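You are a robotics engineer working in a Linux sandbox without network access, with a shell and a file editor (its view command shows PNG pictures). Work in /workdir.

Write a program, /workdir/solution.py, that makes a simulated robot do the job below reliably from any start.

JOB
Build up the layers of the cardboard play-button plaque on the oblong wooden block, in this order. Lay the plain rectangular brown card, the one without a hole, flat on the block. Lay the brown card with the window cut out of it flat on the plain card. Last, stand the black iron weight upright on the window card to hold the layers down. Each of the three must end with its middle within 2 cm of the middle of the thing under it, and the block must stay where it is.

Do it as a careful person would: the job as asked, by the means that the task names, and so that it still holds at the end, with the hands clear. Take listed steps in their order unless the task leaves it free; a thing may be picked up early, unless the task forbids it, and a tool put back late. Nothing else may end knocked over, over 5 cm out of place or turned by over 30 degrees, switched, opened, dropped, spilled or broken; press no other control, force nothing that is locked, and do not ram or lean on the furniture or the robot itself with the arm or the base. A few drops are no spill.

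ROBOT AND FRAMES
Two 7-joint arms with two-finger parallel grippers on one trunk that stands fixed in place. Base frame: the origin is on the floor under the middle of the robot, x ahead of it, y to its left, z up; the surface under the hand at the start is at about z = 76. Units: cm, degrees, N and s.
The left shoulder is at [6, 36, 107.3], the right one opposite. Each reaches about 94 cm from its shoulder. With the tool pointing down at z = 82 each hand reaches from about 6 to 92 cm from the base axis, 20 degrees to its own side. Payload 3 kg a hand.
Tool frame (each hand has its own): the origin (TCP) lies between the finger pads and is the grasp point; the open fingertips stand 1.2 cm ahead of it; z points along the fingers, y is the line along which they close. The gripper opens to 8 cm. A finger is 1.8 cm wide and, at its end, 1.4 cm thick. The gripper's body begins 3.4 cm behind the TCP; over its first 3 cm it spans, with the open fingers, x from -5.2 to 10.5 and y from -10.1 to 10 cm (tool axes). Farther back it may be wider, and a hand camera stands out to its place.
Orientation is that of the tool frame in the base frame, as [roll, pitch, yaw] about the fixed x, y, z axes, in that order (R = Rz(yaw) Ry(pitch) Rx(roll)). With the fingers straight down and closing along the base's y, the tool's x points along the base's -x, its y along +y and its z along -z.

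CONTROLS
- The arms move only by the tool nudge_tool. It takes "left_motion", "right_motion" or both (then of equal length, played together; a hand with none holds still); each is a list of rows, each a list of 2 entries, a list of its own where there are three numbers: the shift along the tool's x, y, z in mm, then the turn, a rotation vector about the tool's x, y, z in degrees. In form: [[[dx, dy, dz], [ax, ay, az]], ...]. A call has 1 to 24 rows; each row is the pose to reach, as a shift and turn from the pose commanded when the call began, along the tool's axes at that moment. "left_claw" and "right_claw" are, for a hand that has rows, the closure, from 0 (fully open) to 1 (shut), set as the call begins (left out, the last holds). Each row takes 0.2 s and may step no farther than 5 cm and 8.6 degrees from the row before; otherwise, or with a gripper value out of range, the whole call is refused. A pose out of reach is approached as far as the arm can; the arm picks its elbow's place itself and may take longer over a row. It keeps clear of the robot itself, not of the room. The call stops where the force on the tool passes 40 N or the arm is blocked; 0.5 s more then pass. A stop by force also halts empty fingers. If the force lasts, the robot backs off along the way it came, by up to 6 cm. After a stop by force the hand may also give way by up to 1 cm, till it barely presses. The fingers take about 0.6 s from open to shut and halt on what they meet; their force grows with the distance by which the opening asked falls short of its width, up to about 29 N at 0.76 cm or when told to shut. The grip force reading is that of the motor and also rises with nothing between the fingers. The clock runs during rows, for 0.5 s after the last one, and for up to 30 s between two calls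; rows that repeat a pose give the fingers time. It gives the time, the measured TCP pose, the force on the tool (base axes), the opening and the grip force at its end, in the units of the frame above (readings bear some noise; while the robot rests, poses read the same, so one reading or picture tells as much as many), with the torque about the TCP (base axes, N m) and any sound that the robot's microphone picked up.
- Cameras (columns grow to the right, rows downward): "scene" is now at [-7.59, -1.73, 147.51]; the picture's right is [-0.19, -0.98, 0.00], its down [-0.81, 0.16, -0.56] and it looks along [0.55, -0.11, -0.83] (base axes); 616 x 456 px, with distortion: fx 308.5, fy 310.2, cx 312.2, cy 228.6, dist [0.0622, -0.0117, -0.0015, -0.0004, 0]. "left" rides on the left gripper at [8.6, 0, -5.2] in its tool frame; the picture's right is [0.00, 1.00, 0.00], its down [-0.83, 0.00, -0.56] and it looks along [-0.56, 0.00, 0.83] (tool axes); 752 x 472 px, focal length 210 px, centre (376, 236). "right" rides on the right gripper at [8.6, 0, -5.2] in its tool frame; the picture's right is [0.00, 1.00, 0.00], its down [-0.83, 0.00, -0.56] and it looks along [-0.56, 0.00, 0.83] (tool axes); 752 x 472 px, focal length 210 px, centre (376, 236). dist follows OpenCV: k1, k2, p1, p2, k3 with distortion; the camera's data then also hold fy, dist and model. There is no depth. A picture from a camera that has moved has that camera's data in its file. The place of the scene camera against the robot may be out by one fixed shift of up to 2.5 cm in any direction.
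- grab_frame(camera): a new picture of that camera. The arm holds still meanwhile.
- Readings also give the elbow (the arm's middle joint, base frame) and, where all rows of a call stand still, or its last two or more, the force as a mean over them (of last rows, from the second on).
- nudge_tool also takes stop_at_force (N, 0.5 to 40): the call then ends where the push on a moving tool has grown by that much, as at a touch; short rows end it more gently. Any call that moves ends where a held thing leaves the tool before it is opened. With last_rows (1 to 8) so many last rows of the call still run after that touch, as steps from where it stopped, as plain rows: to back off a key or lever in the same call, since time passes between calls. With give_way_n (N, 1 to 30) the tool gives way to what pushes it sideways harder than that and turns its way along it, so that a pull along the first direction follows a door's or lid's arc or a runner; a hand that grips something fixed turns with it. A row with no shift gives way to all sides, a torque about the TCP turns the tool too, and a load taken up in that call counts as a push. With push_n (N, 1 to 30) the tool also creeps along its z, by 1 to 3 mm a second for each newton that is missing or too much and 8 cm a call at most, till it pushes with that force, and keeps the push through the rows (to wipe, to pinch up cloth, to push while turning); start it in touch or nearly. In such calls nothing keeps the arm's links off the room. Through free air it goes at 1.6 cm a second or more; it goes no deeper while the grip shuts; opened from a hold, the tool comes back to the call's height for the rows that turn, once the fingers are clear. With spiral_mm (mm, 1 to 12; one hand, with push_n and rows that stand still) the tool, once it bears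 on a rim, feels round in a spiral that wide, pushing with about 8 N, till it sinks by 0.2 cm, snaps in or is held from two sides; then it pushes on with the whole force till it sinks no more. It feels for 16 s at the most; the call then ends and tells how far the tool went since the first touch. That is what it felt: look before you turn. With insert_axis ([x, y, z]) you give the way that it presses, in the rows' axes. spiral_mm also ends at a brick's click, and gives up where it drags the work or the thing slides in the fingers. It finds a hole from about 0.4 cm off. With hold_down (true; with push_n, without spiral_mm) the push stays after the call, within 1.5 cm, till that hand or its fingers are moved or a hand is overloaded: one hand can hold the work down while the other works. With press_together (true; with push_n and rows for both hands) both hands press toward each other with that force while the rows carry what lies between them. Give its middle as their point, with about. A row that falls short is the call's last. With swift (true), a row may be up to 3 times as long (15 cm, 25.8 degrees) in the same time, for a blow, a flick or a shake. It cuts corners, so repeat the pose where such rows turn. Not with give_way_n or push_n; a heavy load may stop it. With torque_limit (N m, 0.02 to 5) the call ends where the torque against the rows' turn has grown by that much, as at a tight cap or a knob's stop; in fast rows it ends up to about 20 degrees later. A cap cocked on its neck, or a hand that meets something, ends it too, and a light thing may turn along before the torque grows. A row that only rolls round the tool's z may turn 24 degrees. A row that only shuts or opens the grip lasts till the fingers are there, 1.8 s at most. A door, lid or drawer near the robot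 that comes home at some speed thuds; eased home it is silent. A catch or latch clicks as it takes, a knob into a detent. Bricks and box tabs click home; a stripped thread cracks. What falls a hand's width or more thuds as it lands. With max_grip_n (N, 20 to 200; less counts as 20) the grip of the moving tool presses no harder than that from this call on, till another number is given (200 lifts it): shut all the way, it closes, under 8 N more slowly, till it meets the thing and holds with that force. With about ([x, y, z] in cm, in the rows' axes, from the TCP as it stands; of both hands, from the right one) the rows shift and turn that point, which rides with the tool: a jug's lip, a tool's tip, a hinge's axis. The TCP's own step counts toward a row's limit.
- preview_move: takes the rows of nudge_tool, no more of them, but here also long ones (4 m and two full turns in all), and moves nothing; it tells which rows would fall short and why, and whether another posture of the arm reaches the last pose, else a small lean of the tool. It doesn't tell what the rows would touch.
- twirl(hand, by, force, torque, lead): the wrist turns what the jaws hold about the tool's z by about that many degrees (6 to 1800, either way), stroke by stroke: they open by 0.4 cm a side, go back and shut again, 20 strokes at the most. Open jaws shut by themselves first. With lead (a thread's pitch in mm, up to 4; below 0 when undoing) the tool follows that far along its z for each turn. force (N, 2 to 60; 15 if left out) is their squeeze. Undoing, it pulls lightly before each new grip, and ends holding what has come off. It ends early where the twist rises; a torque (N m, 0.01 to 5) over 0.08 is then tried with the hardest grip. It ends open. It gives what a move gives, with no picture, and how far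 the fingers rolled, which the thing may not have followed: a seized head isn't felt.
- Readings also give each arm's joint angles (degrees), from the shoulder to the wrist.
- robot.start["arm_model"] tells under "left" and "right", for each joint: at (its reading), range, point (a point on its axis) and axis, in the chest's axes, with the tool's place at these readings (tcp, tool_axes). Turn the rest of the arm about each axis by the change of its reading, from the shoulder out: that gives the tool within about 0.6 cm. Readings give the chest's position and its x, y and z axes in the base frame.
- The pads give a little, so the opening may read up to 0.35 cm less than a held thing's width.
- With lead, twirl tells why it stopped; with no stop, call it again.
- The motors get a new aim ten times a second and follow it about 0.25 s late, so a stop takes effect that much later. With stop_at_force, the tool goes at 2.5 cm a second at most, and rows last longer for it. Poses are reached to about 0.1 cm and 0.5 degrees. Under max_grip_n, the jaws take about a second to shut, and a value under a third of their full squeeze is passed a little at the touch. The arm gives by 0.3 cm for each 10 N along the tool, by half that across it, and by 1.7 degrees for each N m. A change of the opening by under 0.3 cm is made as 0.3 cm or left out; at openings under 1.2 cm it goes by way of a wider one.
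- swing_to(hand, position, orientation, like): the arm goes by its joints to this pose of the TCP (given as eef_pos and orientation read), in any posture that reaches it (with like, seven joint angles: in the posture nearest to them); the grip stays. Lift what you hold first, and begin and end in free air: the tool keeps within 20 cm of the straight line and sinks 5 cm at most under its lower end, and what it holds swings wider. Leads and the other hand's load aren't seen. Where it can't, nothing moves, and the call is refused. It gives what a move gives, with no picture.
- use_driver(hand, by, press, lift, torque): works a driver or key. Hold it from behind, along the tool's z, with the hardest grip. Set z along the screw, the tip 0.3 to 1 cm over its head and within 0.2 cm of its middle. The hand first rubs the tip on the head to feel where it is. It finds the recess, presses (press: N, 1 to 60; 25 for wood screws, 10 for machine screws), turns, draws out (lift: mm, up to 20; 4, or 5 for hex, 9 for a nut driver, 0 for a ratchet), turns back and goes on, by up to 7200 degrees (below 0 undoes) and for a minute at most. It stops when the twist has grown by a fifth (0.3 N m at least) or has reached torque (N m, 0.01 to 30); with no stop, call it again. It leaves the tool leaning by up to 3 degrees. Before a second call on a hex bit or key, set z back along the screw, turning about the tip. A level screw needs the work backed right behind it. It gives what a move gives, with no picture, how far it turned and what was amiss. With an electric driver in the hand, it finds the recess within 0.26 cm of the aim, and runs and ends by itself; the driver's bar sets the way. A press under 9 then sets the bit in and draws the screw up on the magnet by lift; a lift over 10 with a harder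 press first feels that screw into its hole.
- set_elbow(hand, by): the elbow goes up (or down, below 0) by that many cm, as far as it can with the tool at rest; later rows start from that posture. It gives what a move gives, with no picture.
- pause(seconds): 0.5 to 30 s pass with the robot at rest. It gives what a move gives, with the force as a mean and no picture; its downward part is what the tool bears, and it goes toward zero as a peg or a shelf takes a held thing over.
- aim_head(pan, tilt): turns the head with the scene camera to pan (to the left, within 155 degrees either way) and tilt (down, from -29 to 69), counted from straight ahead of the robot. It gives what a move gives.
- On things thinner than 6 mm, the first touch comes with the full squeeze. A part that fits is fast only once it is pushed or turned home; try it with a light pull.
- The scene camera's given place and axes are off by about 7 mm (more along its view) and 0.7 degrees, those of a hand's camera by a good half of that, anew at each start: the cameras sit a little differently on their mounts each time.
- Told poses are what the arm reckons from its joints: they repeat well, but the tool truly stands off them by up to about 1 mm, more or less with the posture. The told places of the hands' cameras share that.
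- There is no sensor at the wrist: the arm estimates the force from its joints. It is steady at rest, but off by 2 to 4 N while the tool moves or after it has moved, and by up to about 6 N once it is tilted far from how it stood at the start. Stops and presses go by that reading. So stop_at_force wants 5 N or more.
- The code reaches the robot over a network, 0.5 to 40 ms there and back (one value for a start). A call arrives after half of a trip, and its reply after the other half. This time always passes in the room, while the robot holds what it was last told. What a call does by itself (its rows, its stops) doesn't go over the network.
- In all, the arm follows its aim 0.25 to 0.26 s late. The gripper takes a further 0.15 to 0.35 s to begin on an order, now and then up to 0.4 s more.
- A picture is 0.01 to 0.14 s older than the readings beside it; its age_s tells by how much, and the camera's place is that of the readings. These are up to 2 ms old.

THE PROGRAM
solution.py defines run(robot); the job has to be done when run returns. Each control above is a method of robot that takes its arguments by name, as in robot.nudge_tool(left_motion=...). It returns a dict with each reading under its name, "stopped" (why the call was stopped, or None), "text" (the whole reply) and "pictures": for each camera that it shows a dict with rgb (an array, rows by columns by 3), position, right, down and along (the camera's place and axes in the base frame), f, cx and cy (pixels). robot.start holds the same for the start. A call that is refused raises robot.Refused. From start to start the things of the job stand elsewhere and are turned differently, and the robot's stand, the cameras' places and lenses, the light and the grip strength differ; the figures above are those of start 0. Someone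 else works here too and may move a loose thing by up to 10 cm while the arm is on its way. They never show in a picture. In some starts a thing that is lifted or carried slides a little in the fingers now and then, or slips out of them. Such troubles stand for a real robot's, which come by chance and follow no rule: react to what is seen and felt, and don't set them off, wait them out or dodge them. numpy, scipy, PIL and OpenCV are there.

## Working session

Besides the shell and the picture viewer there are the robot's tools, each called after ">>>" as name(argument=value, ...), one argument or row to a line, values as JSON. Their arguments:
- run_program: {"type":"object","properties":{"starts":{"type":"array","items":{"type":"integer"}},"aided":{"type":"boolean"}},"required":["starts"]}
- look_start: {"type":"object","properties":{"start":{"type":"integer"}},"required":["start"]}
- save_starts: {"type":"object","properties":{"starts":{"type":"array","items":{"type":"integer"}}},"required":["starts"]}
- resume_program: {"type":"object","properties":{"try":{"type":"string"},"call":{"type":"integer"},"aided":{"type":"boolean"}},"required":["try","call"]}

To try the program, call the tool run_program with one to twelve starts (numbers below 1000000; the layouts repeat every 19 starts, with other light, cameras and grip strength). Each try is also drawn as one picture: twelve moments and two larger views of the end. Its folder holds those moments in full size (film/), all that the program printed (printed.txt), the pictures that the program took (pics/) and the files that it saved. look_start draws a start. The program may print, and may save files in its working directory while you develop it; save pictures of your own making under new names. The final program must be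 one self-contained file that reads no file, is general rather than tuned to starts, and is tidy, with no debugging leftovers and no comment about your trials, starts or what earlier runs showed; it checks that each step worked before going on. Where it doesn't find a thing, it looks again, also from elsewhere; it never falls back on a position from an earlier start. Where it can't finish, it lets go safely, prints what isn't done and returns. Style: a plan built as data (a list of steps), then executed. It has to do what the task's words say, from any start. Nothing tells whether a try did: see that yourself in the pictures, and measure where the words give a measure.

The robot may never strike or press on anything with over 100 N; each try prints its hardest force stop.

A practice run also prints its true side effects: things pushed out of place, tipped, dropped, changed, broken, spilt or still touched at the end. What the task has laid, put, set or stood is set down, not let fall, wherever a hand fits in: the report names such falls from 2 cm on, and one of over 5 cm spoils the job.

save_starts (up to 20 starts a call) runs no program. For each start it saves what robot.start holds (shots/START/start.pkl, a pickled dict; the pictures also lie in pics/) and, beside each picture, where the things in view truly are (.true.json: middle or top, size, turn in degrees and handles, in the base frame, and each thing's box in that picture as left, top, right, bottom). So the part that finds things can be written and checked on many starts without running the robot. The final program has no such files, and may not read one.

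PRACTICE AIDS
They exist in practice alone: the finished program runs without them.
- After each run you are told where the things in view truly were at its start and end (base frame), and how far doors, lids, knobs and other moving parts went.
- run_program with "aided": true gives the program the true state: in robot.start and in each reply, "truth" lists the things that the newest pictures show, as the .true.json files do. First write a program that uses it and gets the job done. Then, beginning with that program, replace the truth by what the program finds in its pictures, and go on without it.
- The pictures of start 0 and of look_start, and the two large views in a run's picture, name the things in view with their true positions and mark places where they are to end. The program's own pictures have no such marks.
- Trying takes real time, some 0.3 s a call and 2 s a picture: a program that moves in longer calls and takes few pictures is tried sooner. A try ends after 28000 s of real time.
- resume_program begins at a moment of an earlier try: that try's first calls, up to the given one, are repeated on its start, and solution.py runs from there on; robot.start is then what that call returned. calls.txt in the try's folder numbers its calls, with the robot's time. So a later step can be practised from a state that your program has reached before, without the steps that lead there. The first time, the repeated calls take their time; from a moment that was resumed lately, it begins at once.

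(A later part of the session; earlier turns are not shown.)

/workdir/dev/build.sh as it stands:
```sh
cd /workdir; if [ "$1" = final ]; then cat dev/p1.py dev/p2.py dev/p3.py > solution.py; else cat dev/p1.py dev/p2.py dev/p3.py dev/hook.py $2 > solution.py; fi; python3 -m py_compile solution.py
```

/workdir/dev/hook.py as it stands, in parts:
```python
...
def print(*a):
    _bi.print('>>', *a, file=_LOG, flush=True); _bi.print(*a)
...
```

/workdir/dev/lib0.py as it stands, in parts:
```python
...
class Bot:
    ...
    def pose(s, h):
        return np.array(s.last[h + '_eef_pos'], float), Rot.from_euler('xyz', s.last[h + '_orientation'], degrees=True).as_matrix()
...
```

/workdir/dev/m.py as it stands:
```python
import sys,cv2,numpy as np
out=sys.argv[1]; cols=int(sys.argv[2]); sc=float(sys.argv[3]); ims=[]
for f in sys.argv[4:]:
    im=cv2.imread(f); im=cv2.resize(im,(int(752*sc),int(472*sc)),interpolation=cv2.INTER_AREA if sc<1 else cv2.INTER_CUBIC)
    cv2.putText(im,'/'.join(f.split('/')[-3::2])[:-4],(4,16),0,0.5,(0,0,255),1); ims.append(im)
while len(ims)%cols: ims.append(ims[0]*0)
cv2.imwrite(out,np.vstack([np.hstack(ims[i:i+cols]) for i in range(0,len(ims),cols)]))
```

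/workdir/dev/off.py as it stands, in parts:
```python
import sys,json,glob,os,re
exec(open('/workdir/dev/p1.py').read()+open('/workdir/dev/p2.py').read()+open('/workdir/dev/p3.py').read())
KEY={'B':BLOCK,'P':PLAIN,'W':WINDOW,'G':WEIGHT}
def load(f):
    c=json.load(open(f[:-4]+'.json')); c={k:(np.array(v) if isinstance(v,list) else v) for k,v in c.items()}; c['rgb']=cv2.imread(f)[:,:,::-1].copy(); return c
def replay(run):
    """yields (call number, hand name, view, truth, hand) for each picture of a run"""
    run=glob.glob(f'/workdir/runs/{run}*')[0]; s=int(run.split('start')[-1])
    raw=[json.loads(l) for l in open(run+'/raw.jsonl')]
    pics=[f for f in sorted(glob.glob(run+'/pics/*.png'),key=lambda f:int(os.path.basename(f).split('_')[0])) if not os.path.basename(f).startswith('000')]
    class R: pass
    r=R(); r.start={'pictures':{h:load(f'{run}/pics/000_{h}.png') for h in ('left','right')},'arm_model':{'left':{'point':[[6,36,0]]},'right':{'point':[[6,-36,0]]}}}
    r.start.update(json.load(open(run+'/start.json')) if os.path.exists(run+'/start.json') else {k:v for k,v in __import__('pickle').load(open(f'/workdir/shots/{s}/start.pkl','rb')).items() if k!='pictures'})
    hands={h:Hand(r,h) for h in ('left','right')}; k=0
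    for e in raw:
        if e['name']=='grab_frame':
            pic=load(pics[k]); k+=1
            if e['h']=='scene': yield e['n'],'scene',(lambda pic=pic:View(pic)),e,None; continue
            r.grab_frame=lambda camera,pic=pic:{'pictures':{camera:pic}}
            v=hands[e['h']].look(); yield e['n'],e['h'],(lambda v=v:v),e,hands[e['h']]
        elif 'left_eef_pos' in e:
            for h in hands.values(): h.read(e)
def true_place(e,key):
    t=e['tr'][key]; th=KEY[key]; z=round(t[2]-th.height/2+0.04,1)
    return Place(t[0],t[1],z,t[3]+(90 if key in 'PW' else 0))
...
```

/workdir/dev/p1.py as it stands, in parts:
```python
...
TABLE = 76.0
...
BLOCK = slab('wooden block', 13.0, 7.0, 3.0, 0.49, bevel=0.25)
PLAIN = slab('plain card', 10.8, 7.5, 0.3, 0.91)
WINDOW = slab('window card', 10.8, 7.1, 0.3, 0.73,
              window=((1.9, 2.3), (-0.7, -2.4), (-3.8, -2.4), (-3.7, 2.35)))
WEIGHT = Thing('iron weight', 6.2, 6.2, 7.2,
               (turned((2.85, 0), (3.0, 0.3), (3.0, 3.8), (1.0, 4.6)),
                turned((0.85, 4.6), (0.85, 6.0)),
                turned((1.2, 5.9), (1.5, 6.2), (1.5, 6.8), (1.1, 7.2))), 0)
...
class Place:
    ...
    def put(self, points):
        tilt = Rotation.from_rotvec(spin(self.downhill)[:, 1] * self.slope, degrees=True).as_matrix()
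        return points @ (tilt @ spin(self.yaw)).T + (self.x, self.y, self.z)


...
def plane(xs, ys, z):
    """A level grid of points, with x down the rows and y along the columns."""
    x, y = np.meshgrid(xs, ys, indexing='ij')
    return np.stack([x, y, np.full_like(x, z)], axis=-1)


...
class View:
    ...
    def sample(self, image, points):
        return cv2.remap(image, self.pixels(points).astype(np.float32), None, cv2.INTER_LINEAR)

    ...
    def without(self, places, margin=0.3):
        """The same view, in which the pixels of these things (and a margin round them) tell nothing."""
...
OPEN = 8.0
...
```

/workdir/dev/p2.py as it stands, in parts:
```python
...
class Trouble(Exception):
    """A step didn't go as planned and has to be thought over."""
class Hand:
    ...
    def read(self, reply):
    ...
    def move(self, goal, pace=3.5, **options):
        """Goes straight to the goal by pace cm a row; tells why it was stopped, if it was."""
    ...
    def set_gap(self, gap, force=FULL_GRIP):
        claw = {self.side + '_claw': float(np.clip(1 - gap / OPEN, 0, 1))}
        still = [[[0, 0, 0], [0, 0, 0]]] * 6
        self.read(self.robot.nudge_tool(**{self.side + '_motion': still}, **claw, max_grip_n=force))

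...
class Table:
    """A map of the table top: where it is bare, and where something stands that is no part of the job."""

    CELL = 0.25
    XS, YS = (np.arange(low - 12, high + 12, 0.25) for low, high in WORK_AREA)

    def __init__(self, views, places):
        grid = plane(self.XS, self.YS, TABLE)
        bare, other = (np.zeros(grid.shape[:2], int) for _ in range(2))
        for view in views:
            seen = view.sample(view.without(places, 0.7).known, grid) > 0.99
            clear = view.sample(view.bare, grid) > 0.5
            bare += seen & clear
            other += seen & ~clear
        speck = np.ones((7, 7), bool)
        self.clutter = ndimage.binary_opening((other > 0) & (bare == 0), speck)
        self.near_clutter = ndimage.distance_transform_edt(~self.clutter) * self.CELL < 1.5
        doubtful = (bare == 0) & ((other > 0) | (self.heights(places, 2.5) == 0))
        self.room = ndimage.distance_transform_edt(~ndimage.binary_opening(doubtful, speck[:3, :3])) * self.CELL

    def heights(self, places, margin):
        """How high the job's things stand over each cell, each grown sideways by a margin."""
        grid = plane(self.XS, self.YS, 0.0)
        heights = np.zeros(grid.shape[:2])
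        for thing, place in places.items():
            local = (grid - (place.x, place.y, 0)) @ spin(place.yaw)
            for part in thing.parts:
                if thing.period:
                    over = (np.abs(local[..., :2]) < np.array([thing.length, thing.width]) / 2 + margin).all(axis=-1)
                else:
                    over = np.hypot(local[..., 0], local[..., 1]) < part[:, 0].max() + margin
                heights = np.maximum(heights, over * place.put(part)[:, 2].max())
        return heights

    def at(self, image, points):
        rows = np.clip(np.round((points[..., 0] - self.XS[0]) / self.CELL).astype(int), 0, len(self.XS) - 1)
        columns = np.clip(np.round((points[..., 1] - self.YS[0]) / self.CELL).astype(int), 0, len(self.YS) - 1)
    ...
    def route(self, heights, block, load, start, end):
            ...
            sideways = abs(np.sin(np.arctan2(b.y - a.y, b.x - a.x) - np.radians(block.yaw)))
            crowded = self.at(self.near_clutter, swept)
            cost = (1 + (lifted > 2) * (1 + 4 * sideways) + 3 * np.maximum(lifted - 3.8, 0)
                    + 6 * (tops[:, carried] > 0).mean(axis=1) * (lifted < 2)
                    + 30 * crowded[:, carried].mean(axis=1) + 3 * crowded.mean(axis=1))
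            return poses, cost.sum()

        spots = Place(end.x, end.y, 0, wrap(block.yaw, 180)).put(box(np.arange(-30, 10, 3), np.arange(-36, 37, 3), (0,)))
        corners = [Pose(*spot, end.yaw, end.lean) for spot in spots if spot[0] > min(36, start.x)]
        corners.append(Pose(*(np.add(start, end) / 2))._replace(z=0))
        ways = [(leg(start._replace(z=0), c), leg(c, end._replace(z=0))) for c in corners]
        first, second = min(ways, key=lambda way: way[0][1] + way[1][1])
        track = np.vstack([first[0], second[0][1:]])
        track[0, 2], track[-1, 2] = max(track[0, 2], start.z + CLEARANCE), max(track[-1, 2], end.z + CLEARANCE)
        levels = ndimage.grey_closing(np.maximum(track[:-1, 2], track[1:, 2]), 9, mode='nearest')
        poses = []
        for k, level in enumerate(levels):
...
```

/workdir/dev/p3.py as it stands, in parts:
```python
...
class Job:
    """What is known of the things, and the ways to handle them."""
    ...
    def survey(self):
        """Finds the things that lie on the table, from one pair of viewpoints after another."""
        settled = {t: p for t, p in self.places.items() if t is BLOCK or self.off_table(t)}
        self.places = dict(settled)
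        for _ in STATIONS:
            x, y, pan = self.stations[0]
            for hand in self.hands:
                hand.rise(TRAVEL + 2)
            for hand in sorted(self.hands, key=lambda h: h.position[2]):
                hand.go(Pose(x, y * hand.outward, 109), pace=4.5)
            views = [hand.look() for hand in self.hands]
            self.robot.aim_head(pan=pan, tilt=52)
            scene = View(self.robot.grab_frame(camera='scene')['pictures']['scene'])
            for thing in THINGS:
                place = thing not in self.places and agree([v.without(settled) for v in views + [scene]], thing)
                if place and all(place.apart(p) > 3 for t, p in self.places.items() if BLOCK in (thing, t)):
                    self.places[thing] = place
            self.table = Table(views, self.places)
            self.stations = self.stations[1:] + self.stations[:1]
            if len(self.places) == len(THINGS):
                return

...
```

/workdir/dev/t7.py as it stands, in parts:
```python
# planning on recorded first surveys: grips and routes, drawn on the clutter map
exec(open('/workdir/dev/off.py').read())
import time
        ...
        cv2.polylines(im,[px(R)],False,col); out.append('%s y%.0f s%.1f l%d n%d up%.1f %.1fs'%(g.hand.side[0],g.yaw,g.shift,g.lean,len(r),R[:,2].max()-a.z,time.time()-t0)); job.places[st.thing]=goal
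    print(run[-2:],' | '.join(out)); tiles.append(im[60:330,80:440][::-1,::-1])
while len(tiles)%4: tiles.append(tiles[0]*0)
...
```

View /workdir/pics/a.png

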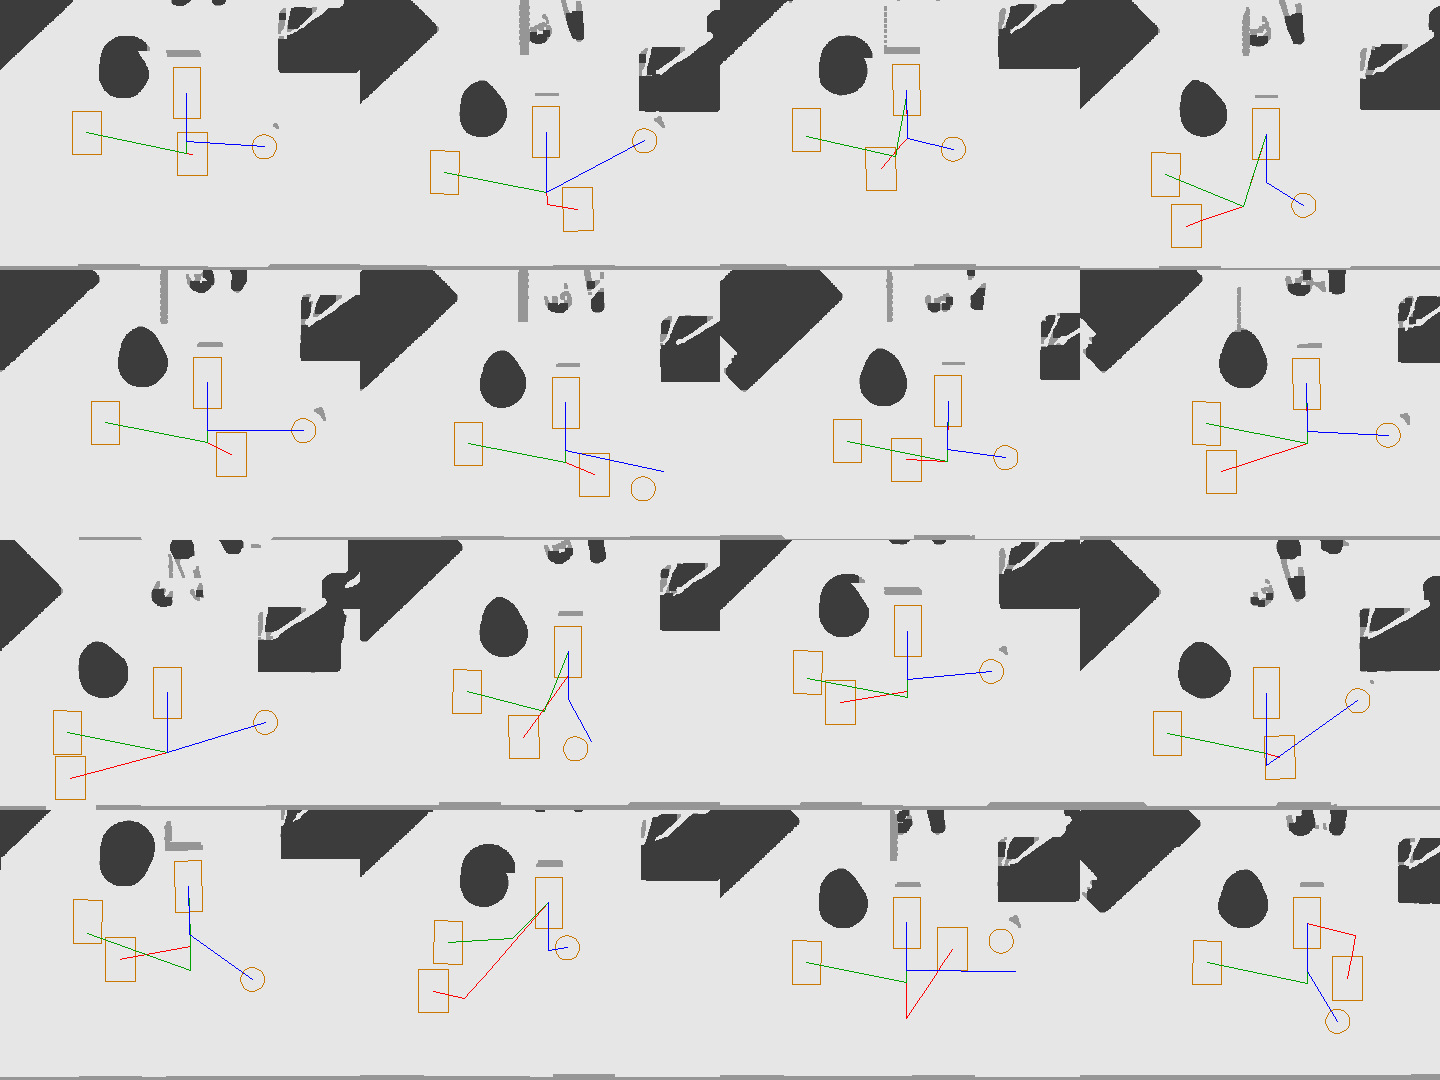

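```bash
cd /workdir && ls runs/008_start4/pics | head -12; python3 dev/m.py pics/a.png 2 0.8 $(ls runs/008_start4/pics/*.png | grep -v "/000" | head -2) $(ls runs/009_start2/pics/*.png | grep -v "/000" | head -3 | tail -2)
```

```text
000_left.json
000_left.png
000_right.json
000_right.png
000_scene.json
000_scene.png
003_left.json
003_left.png
004_right.json
004_right.png
006_scene.json
006_scene.png
```

View /workdir/pics/a.png

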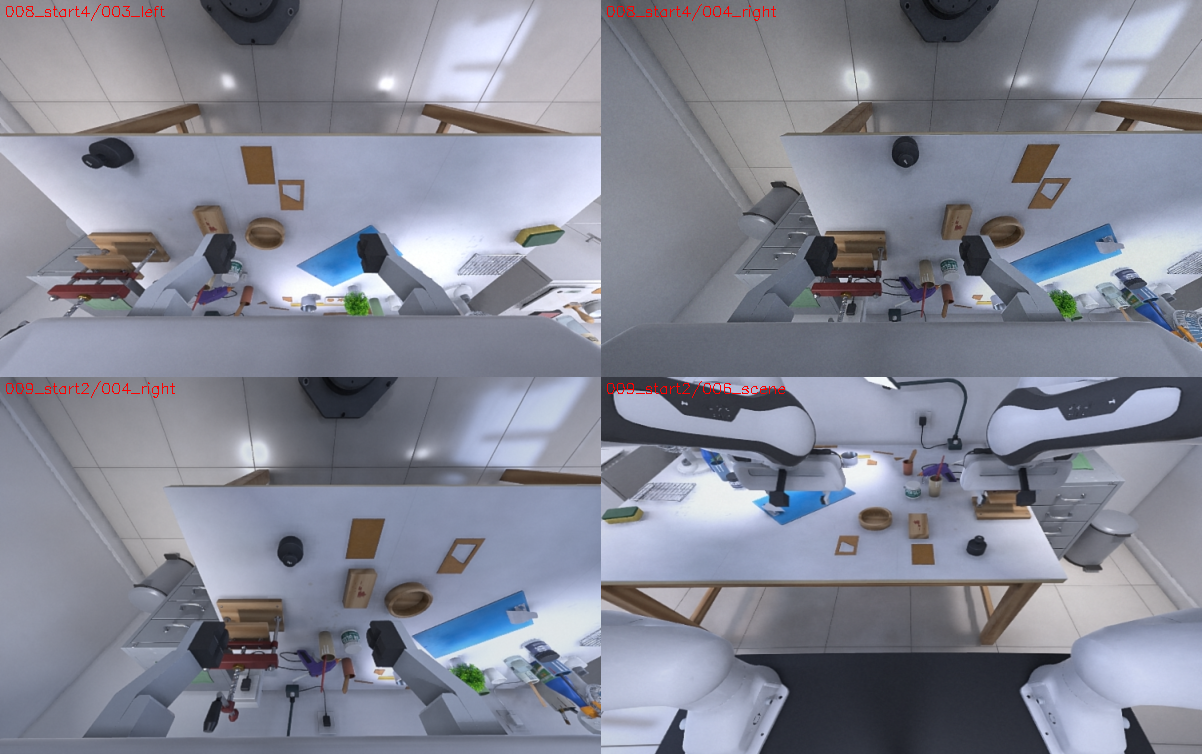

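```bash
cd /workdir && cat > dev/t8.py <<'E'
exec(open('/workdir/dev/off.py').read())
for run in sys.argv[1:]:
    views=[]
    for n,h,v,e,hand in replay(run):
        if h=='scene': break
        views.append(v()); B=true_place(e,'B') if 'B' in e['tr'] else None
    out=[]
    for name,turn,span in (('front',180,(-30,30)),('right',-90,(-24,-8)),('left',90,(8,24))):
        d=np.arange(6,70,0.25); grid=replace(B,z=TABLE,yaw=B.yaw+turn).put(plane(d,np.arange(*span,0.5),0))
        prof=[]
        for v in views:
            k=v.sample(v.known,grid)>0.99; st=sum(ndimage.morphological_gradient(ndimage.uniform_filter(v.sample(i,grid),(1,5)),(5,1)) for i in (v.shade,v.tint))
            prof.append(np.percentile(st*ndimage.binary_erosion(k,np.ones((7,7)),border_value=1),30,axis=1))
        p=np.max(prof,axis=0); hit=np.flatnonzero(p>0.12)
        out.append('%s %s'%(name,'none max %.2f'%p.max() if not len(hit) else '%.1f pk %.2f before %.2f'%(d[hit[0]],p[hit[0]:hit[0]+8].max(),p[:max(hit[0]-6,1)].max())))
    print(run[-2:],B.x,B.y,' | '.join(out))
E
python3 dev/t8.py 009_start{2,3,5,6,7,8,9,10,11,13,14,15} 008_start{4,12,16,18}
```

```text
t2 69.0 -5.0 front 26.5 pk 0.62 before 0.02 | right 45.0 pk 0.13 before 0.04 | left none max 0.03
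t3 59.0 -5.0 front 26.5 pk 0.27 before 0.01 | right 10.5 pk 0.44 before 0.02 | left none max 0.03
t5 69.0 -5.0 front 26.0 pk 0.51 before 0.02 | right 45.0 pk 0.12 before 0.03 | left 10.2 pk 0.21 before 0.03
t6 59.0 -5.0 front 26.2 pk 0.27 before 0.02 | right 45.0 pk 0.13 before 0.09 | left 22.5 pk 0.25 before 0.04
t7 64.0 -10.0 front 26.2 pk 0.49 before 0.02 | right 8.8 pk 0.52 before 0.02 | left none max 0.02
t8 59.0 -10.0 front 26.5 pk 0.26 before 0.02 | right 9.8 pk 0.50 before 0.02 | left none max 0.03
t9 59.0 -15.0 front 26.0 pk 0.24 before 0.04 | right 44.2 pk 0.21 before 0.04 | left 6.0 pk 0.52 before 0.27
10 64.0 -15.0 front 26.5 pk 0.64 before 0.02 | right 44.2 pk 0.22 before 0.04 | left 24.8 pk 0.12 before 0.05
11 54.0 0.0 front 26.5 pk 0.26 before 0.02 | right 44.8 pk 0.15 before 0.02 | left 20.8 pk 0.82 before 0.02
13 64.0 -10.0 front 26.2 pk 0.39 before 0.01 | right 44.5 pk 0.16 before 0.02 | left none max 0.03
14 69.0 -5.0 front 26.2 pk 0.52 before 0.02 | right 60.2 pk 0.21 before 0.11 | left 12.2 pk 0.46 before 0.02
15 54.0 -5.0 front 26.5 pk 0.24 before 0.02 | right 6.0 pk 0.49 before 0.38 | left none max 0.03Traceback (most recent call last):
  File "/workdir/dev/t8.py", line 9, in <module>
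    d=np.arange(6,70,0.25); grid=replace(B,z=TABLE,yaw=B.yaw+turn).put(plane(d,np.arange(*span,0.5),0))
                                                       ^^^^^
AttributeError: 'NoneType' object has no attribute 'yaw'
```

```bash
cd /workdir && python3 - <<'E'
p=open('dev/p2.py').read()
a=p.index("        grid = plane(self.XS, self.YS, TABLE)\n        bare, other"); b=p.index("    def heights(self")
p=p[:a]+'''        grid = plane(self.XS, self.YS, TABLE)
        views = [view.without(places, 0.7) for view in views]
        seen = np.array([view.sample(view.known, grid) > 0.99 for view in views])
        clear = np.array([view.sample(view.bare, grid) > 0.5 for view in views])
        bare, other = (seen & clear).any(axis=0), (seen & ~clear).any(axis=0)
        speck = np.ones((7, 7), bool)
        self.clutter = ndimage.binary_opening(other & ~bare, speck)
        self.near_clutter = ndimage.distance_transform_edt(~self.clutter) * self.CELL < 1.5
        doubtful = ndimage.binary_opening(~bare & (other | (self.heights(places, 2.5) == 0)), speck[:3, :3])
        xs, ys = np.array([place.xy for place in places.values()]).T
        self.front = self.edge(views, 0, xs.min(), -22, np.arange(-30, 30, 0.5))
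        right, left = (self.edge(views, 1, y, by, self.front + np.arange(2, 20, 0.5))
                       for y, by in ((ys.min(), -16), (ys.max(), 16)))
        beyond = (grid[..., 0] < self.front) | (grid[..., 1] < right) | (grid[..., 1] > left)
        self.room = ndimage.distance_transform_edt(~(doubtful | beyond)) * self.CELL

    def edge(self, views, axis, start, by, span):
        """How far the table reaches from start along x or y: up to the first long straight step in colour."""
        way = start + np.arange(0, by, np.sign(by) * self.CELL)
        grid = plane(way, span, TABLE)[..., [axis, 1 - axis, 2]]
        for_view = []
        for view in views:
            seen = ndimage.minimum_filter(view.sample(view.known, grid), 7) > 0.99
            step = sum(ndimage.morphological_gradient(ndimage.uniform_filter(view.sample(image, grid), (1, 5)), (5, 1))
                       for image in (view.shade, view.tint))
            for_view.append((seen & (step > 0.08)).sum(axis=1) > 0.6 * np.maximum(seen.sum(axis=1), 20))
        return next(iter(way[np.any(for_view, axis=0)]), way[-1])

'''+p[b:]
p=p.replace("if spot[0] > min(36, start.x)]","if spot[0] > min(max(self.front + 6, 36), start.x)]")
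p=p.replace('''    """A map of the table top: where it is bare, and where something stands that is no part of the job."""''','''    """A map of the table top: where it ends, where it is bare, and where things stand that are no part of the job."""''')
open('dev/p2.py','w').write(p)
p=open('dev/p3.py').read()
p=p.replace("            self.table = Table(views, self.places)\n","            self.table = Table(views, self.places) if self.places else None\n")
open('dev/p3.py','w').write(p)
t=open('dev/t7.py').read()
t=t.replace("    out=[]\n","    out=['front %.1f'%(job.places[BLOCK].x-T.front)]\n").replace("print(run[-2:],' | '.join(out))","print(run[-2:],' | '.join(o for o in out if 'front' in o or 'aside' in o or 'y180' in o))")
open('dev/t7.py','w').write(t)
E
python3 dev/t7.py 009_start{2,3,5,6,7,8,9,10,11,13,14,15} 008_start{4,12,16,18}
```

```text
t2 front 26.5
t3 front 26.8
t5 front 26.7
t6 front 26.0
t7 front 26.4
t8 front 26.8 | aside:['iron weight']
t9 front 26.6
10 front 26.2
11 front 26.5
13 front 26.5 | aside:['iron weight']
14 front 26.8
15 front 26.6
t4 front 25.5
12 front 26.6
16 front 26.7 | aside:['iron weight']
18 front 26.5 | r y180 s0.0 l0 n10 up4.0 0.2s
```

View /workdir/pics/a.png

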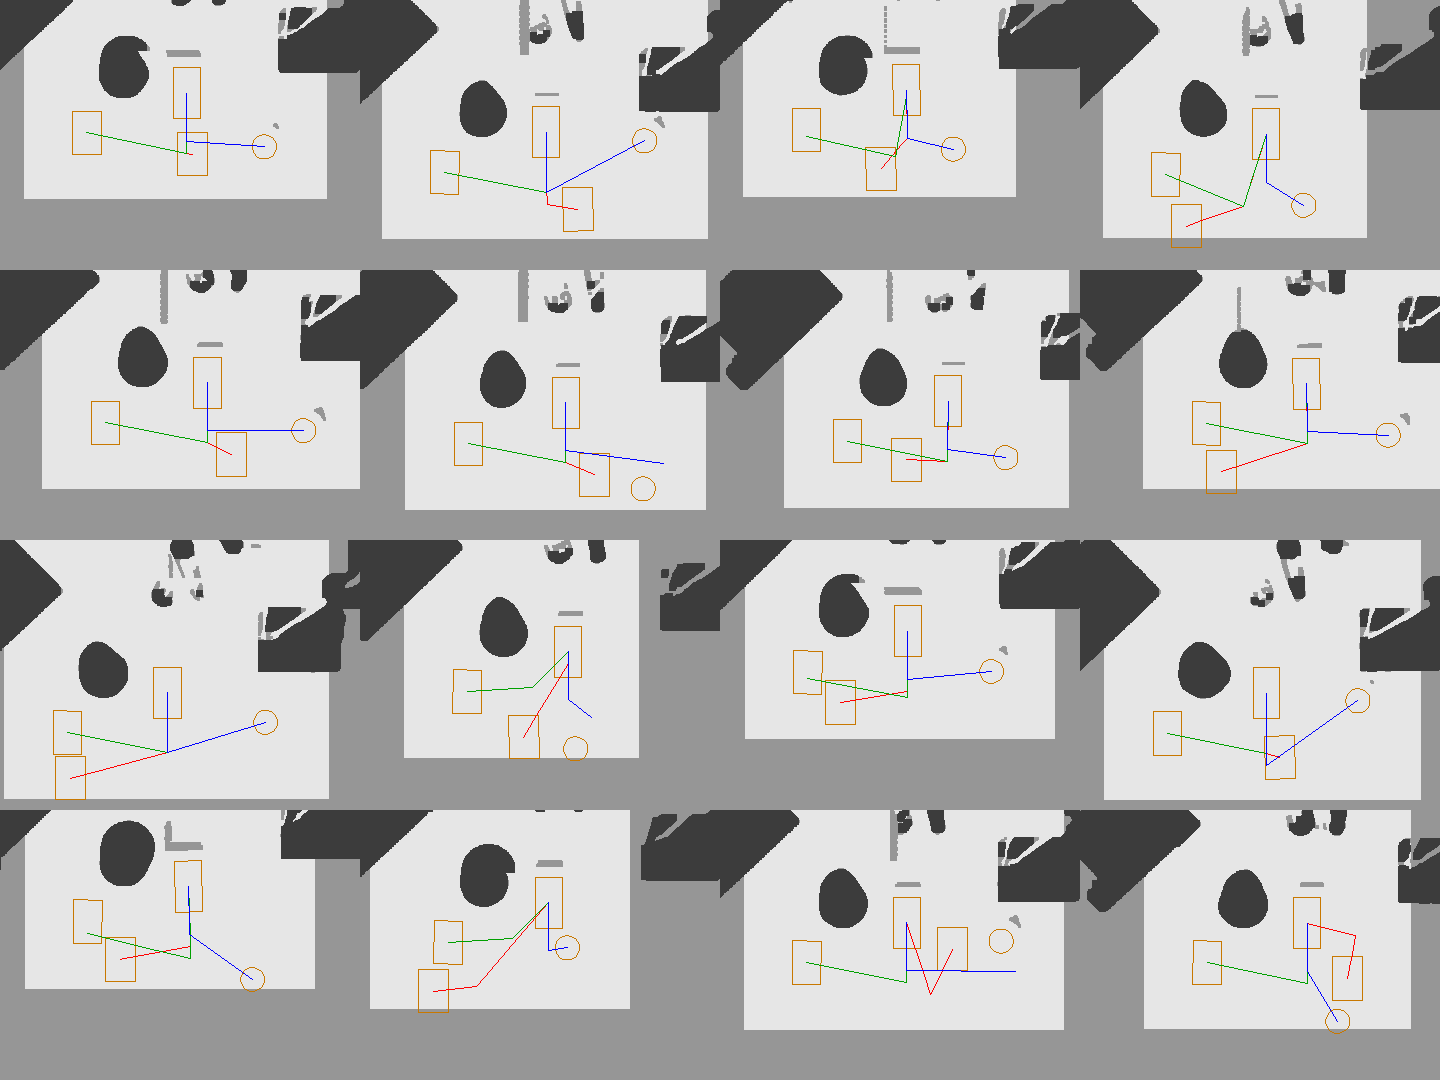

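```bash
cd /workdir && cat > dev/mkinject.py <<'E'
# usage: mkinject.py start:thing:distance[:side] ...   (practice only: lets go of the load at that distance from the goal)
import sys,pickle
d={}
for a in sys.argv[1:]:
    s,k,dist,*side=a.split(':'); p=pickle.load(open(f'/workdir/shots/{s}/start.pkl','rb'))['left_eef_pos']; d[tuple(p)]=(k,float(dist),float(side[0]) if side else 0.0)
open('/workdir/dev/inject.py','w').write('''
_FAULTS = %r
_haul = Job.haul
def _faulty(self, pose):
    hand, thing = self.held
    key = next((k for k in _FAULTS if np.abs(np.subtract(k, self.robot.start['left_eef_pos'])).max() < 0.3), None)
    if key and thing is {'P': PLAIN, 'W': WINDOW, 'G': WEIGHT}[_FAULTS[key][0]] and np.linalg.norm(np.array(pose[:2]) - self.places[BLOCK].xy) < 3.5:
        _, dist, side = _FAULTS.pop(key)
        back = hand.position[:2] - pose[:2]; back /= np.linalg.norm(back)
        b = self.places[BLOCK]
        if side: hand.move(pose._replace(x=b.x - dist, y=b.y + side), pace=2.5)
        else: hand.move(pose._replace(x=pose.x + back[0] * dist, y=pose.y + back[1] * dist), pace=2.5)
        hand.set_gap(OPEN); print('FAULT', dist, side); self.held = None
        raise Trouble('test drop')
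    return _haul(self, pose)
Job.haul = _faulty
''' % d)
E
python3 dev/mkinject.py 0:P:8.5 2:W:8 3:P:3.5 6:W:3 9:G:3 10:G:8 15:P:1:-5.5 && sh dev/build.sh dev dev/inject.py
```

```text
(no output)
```

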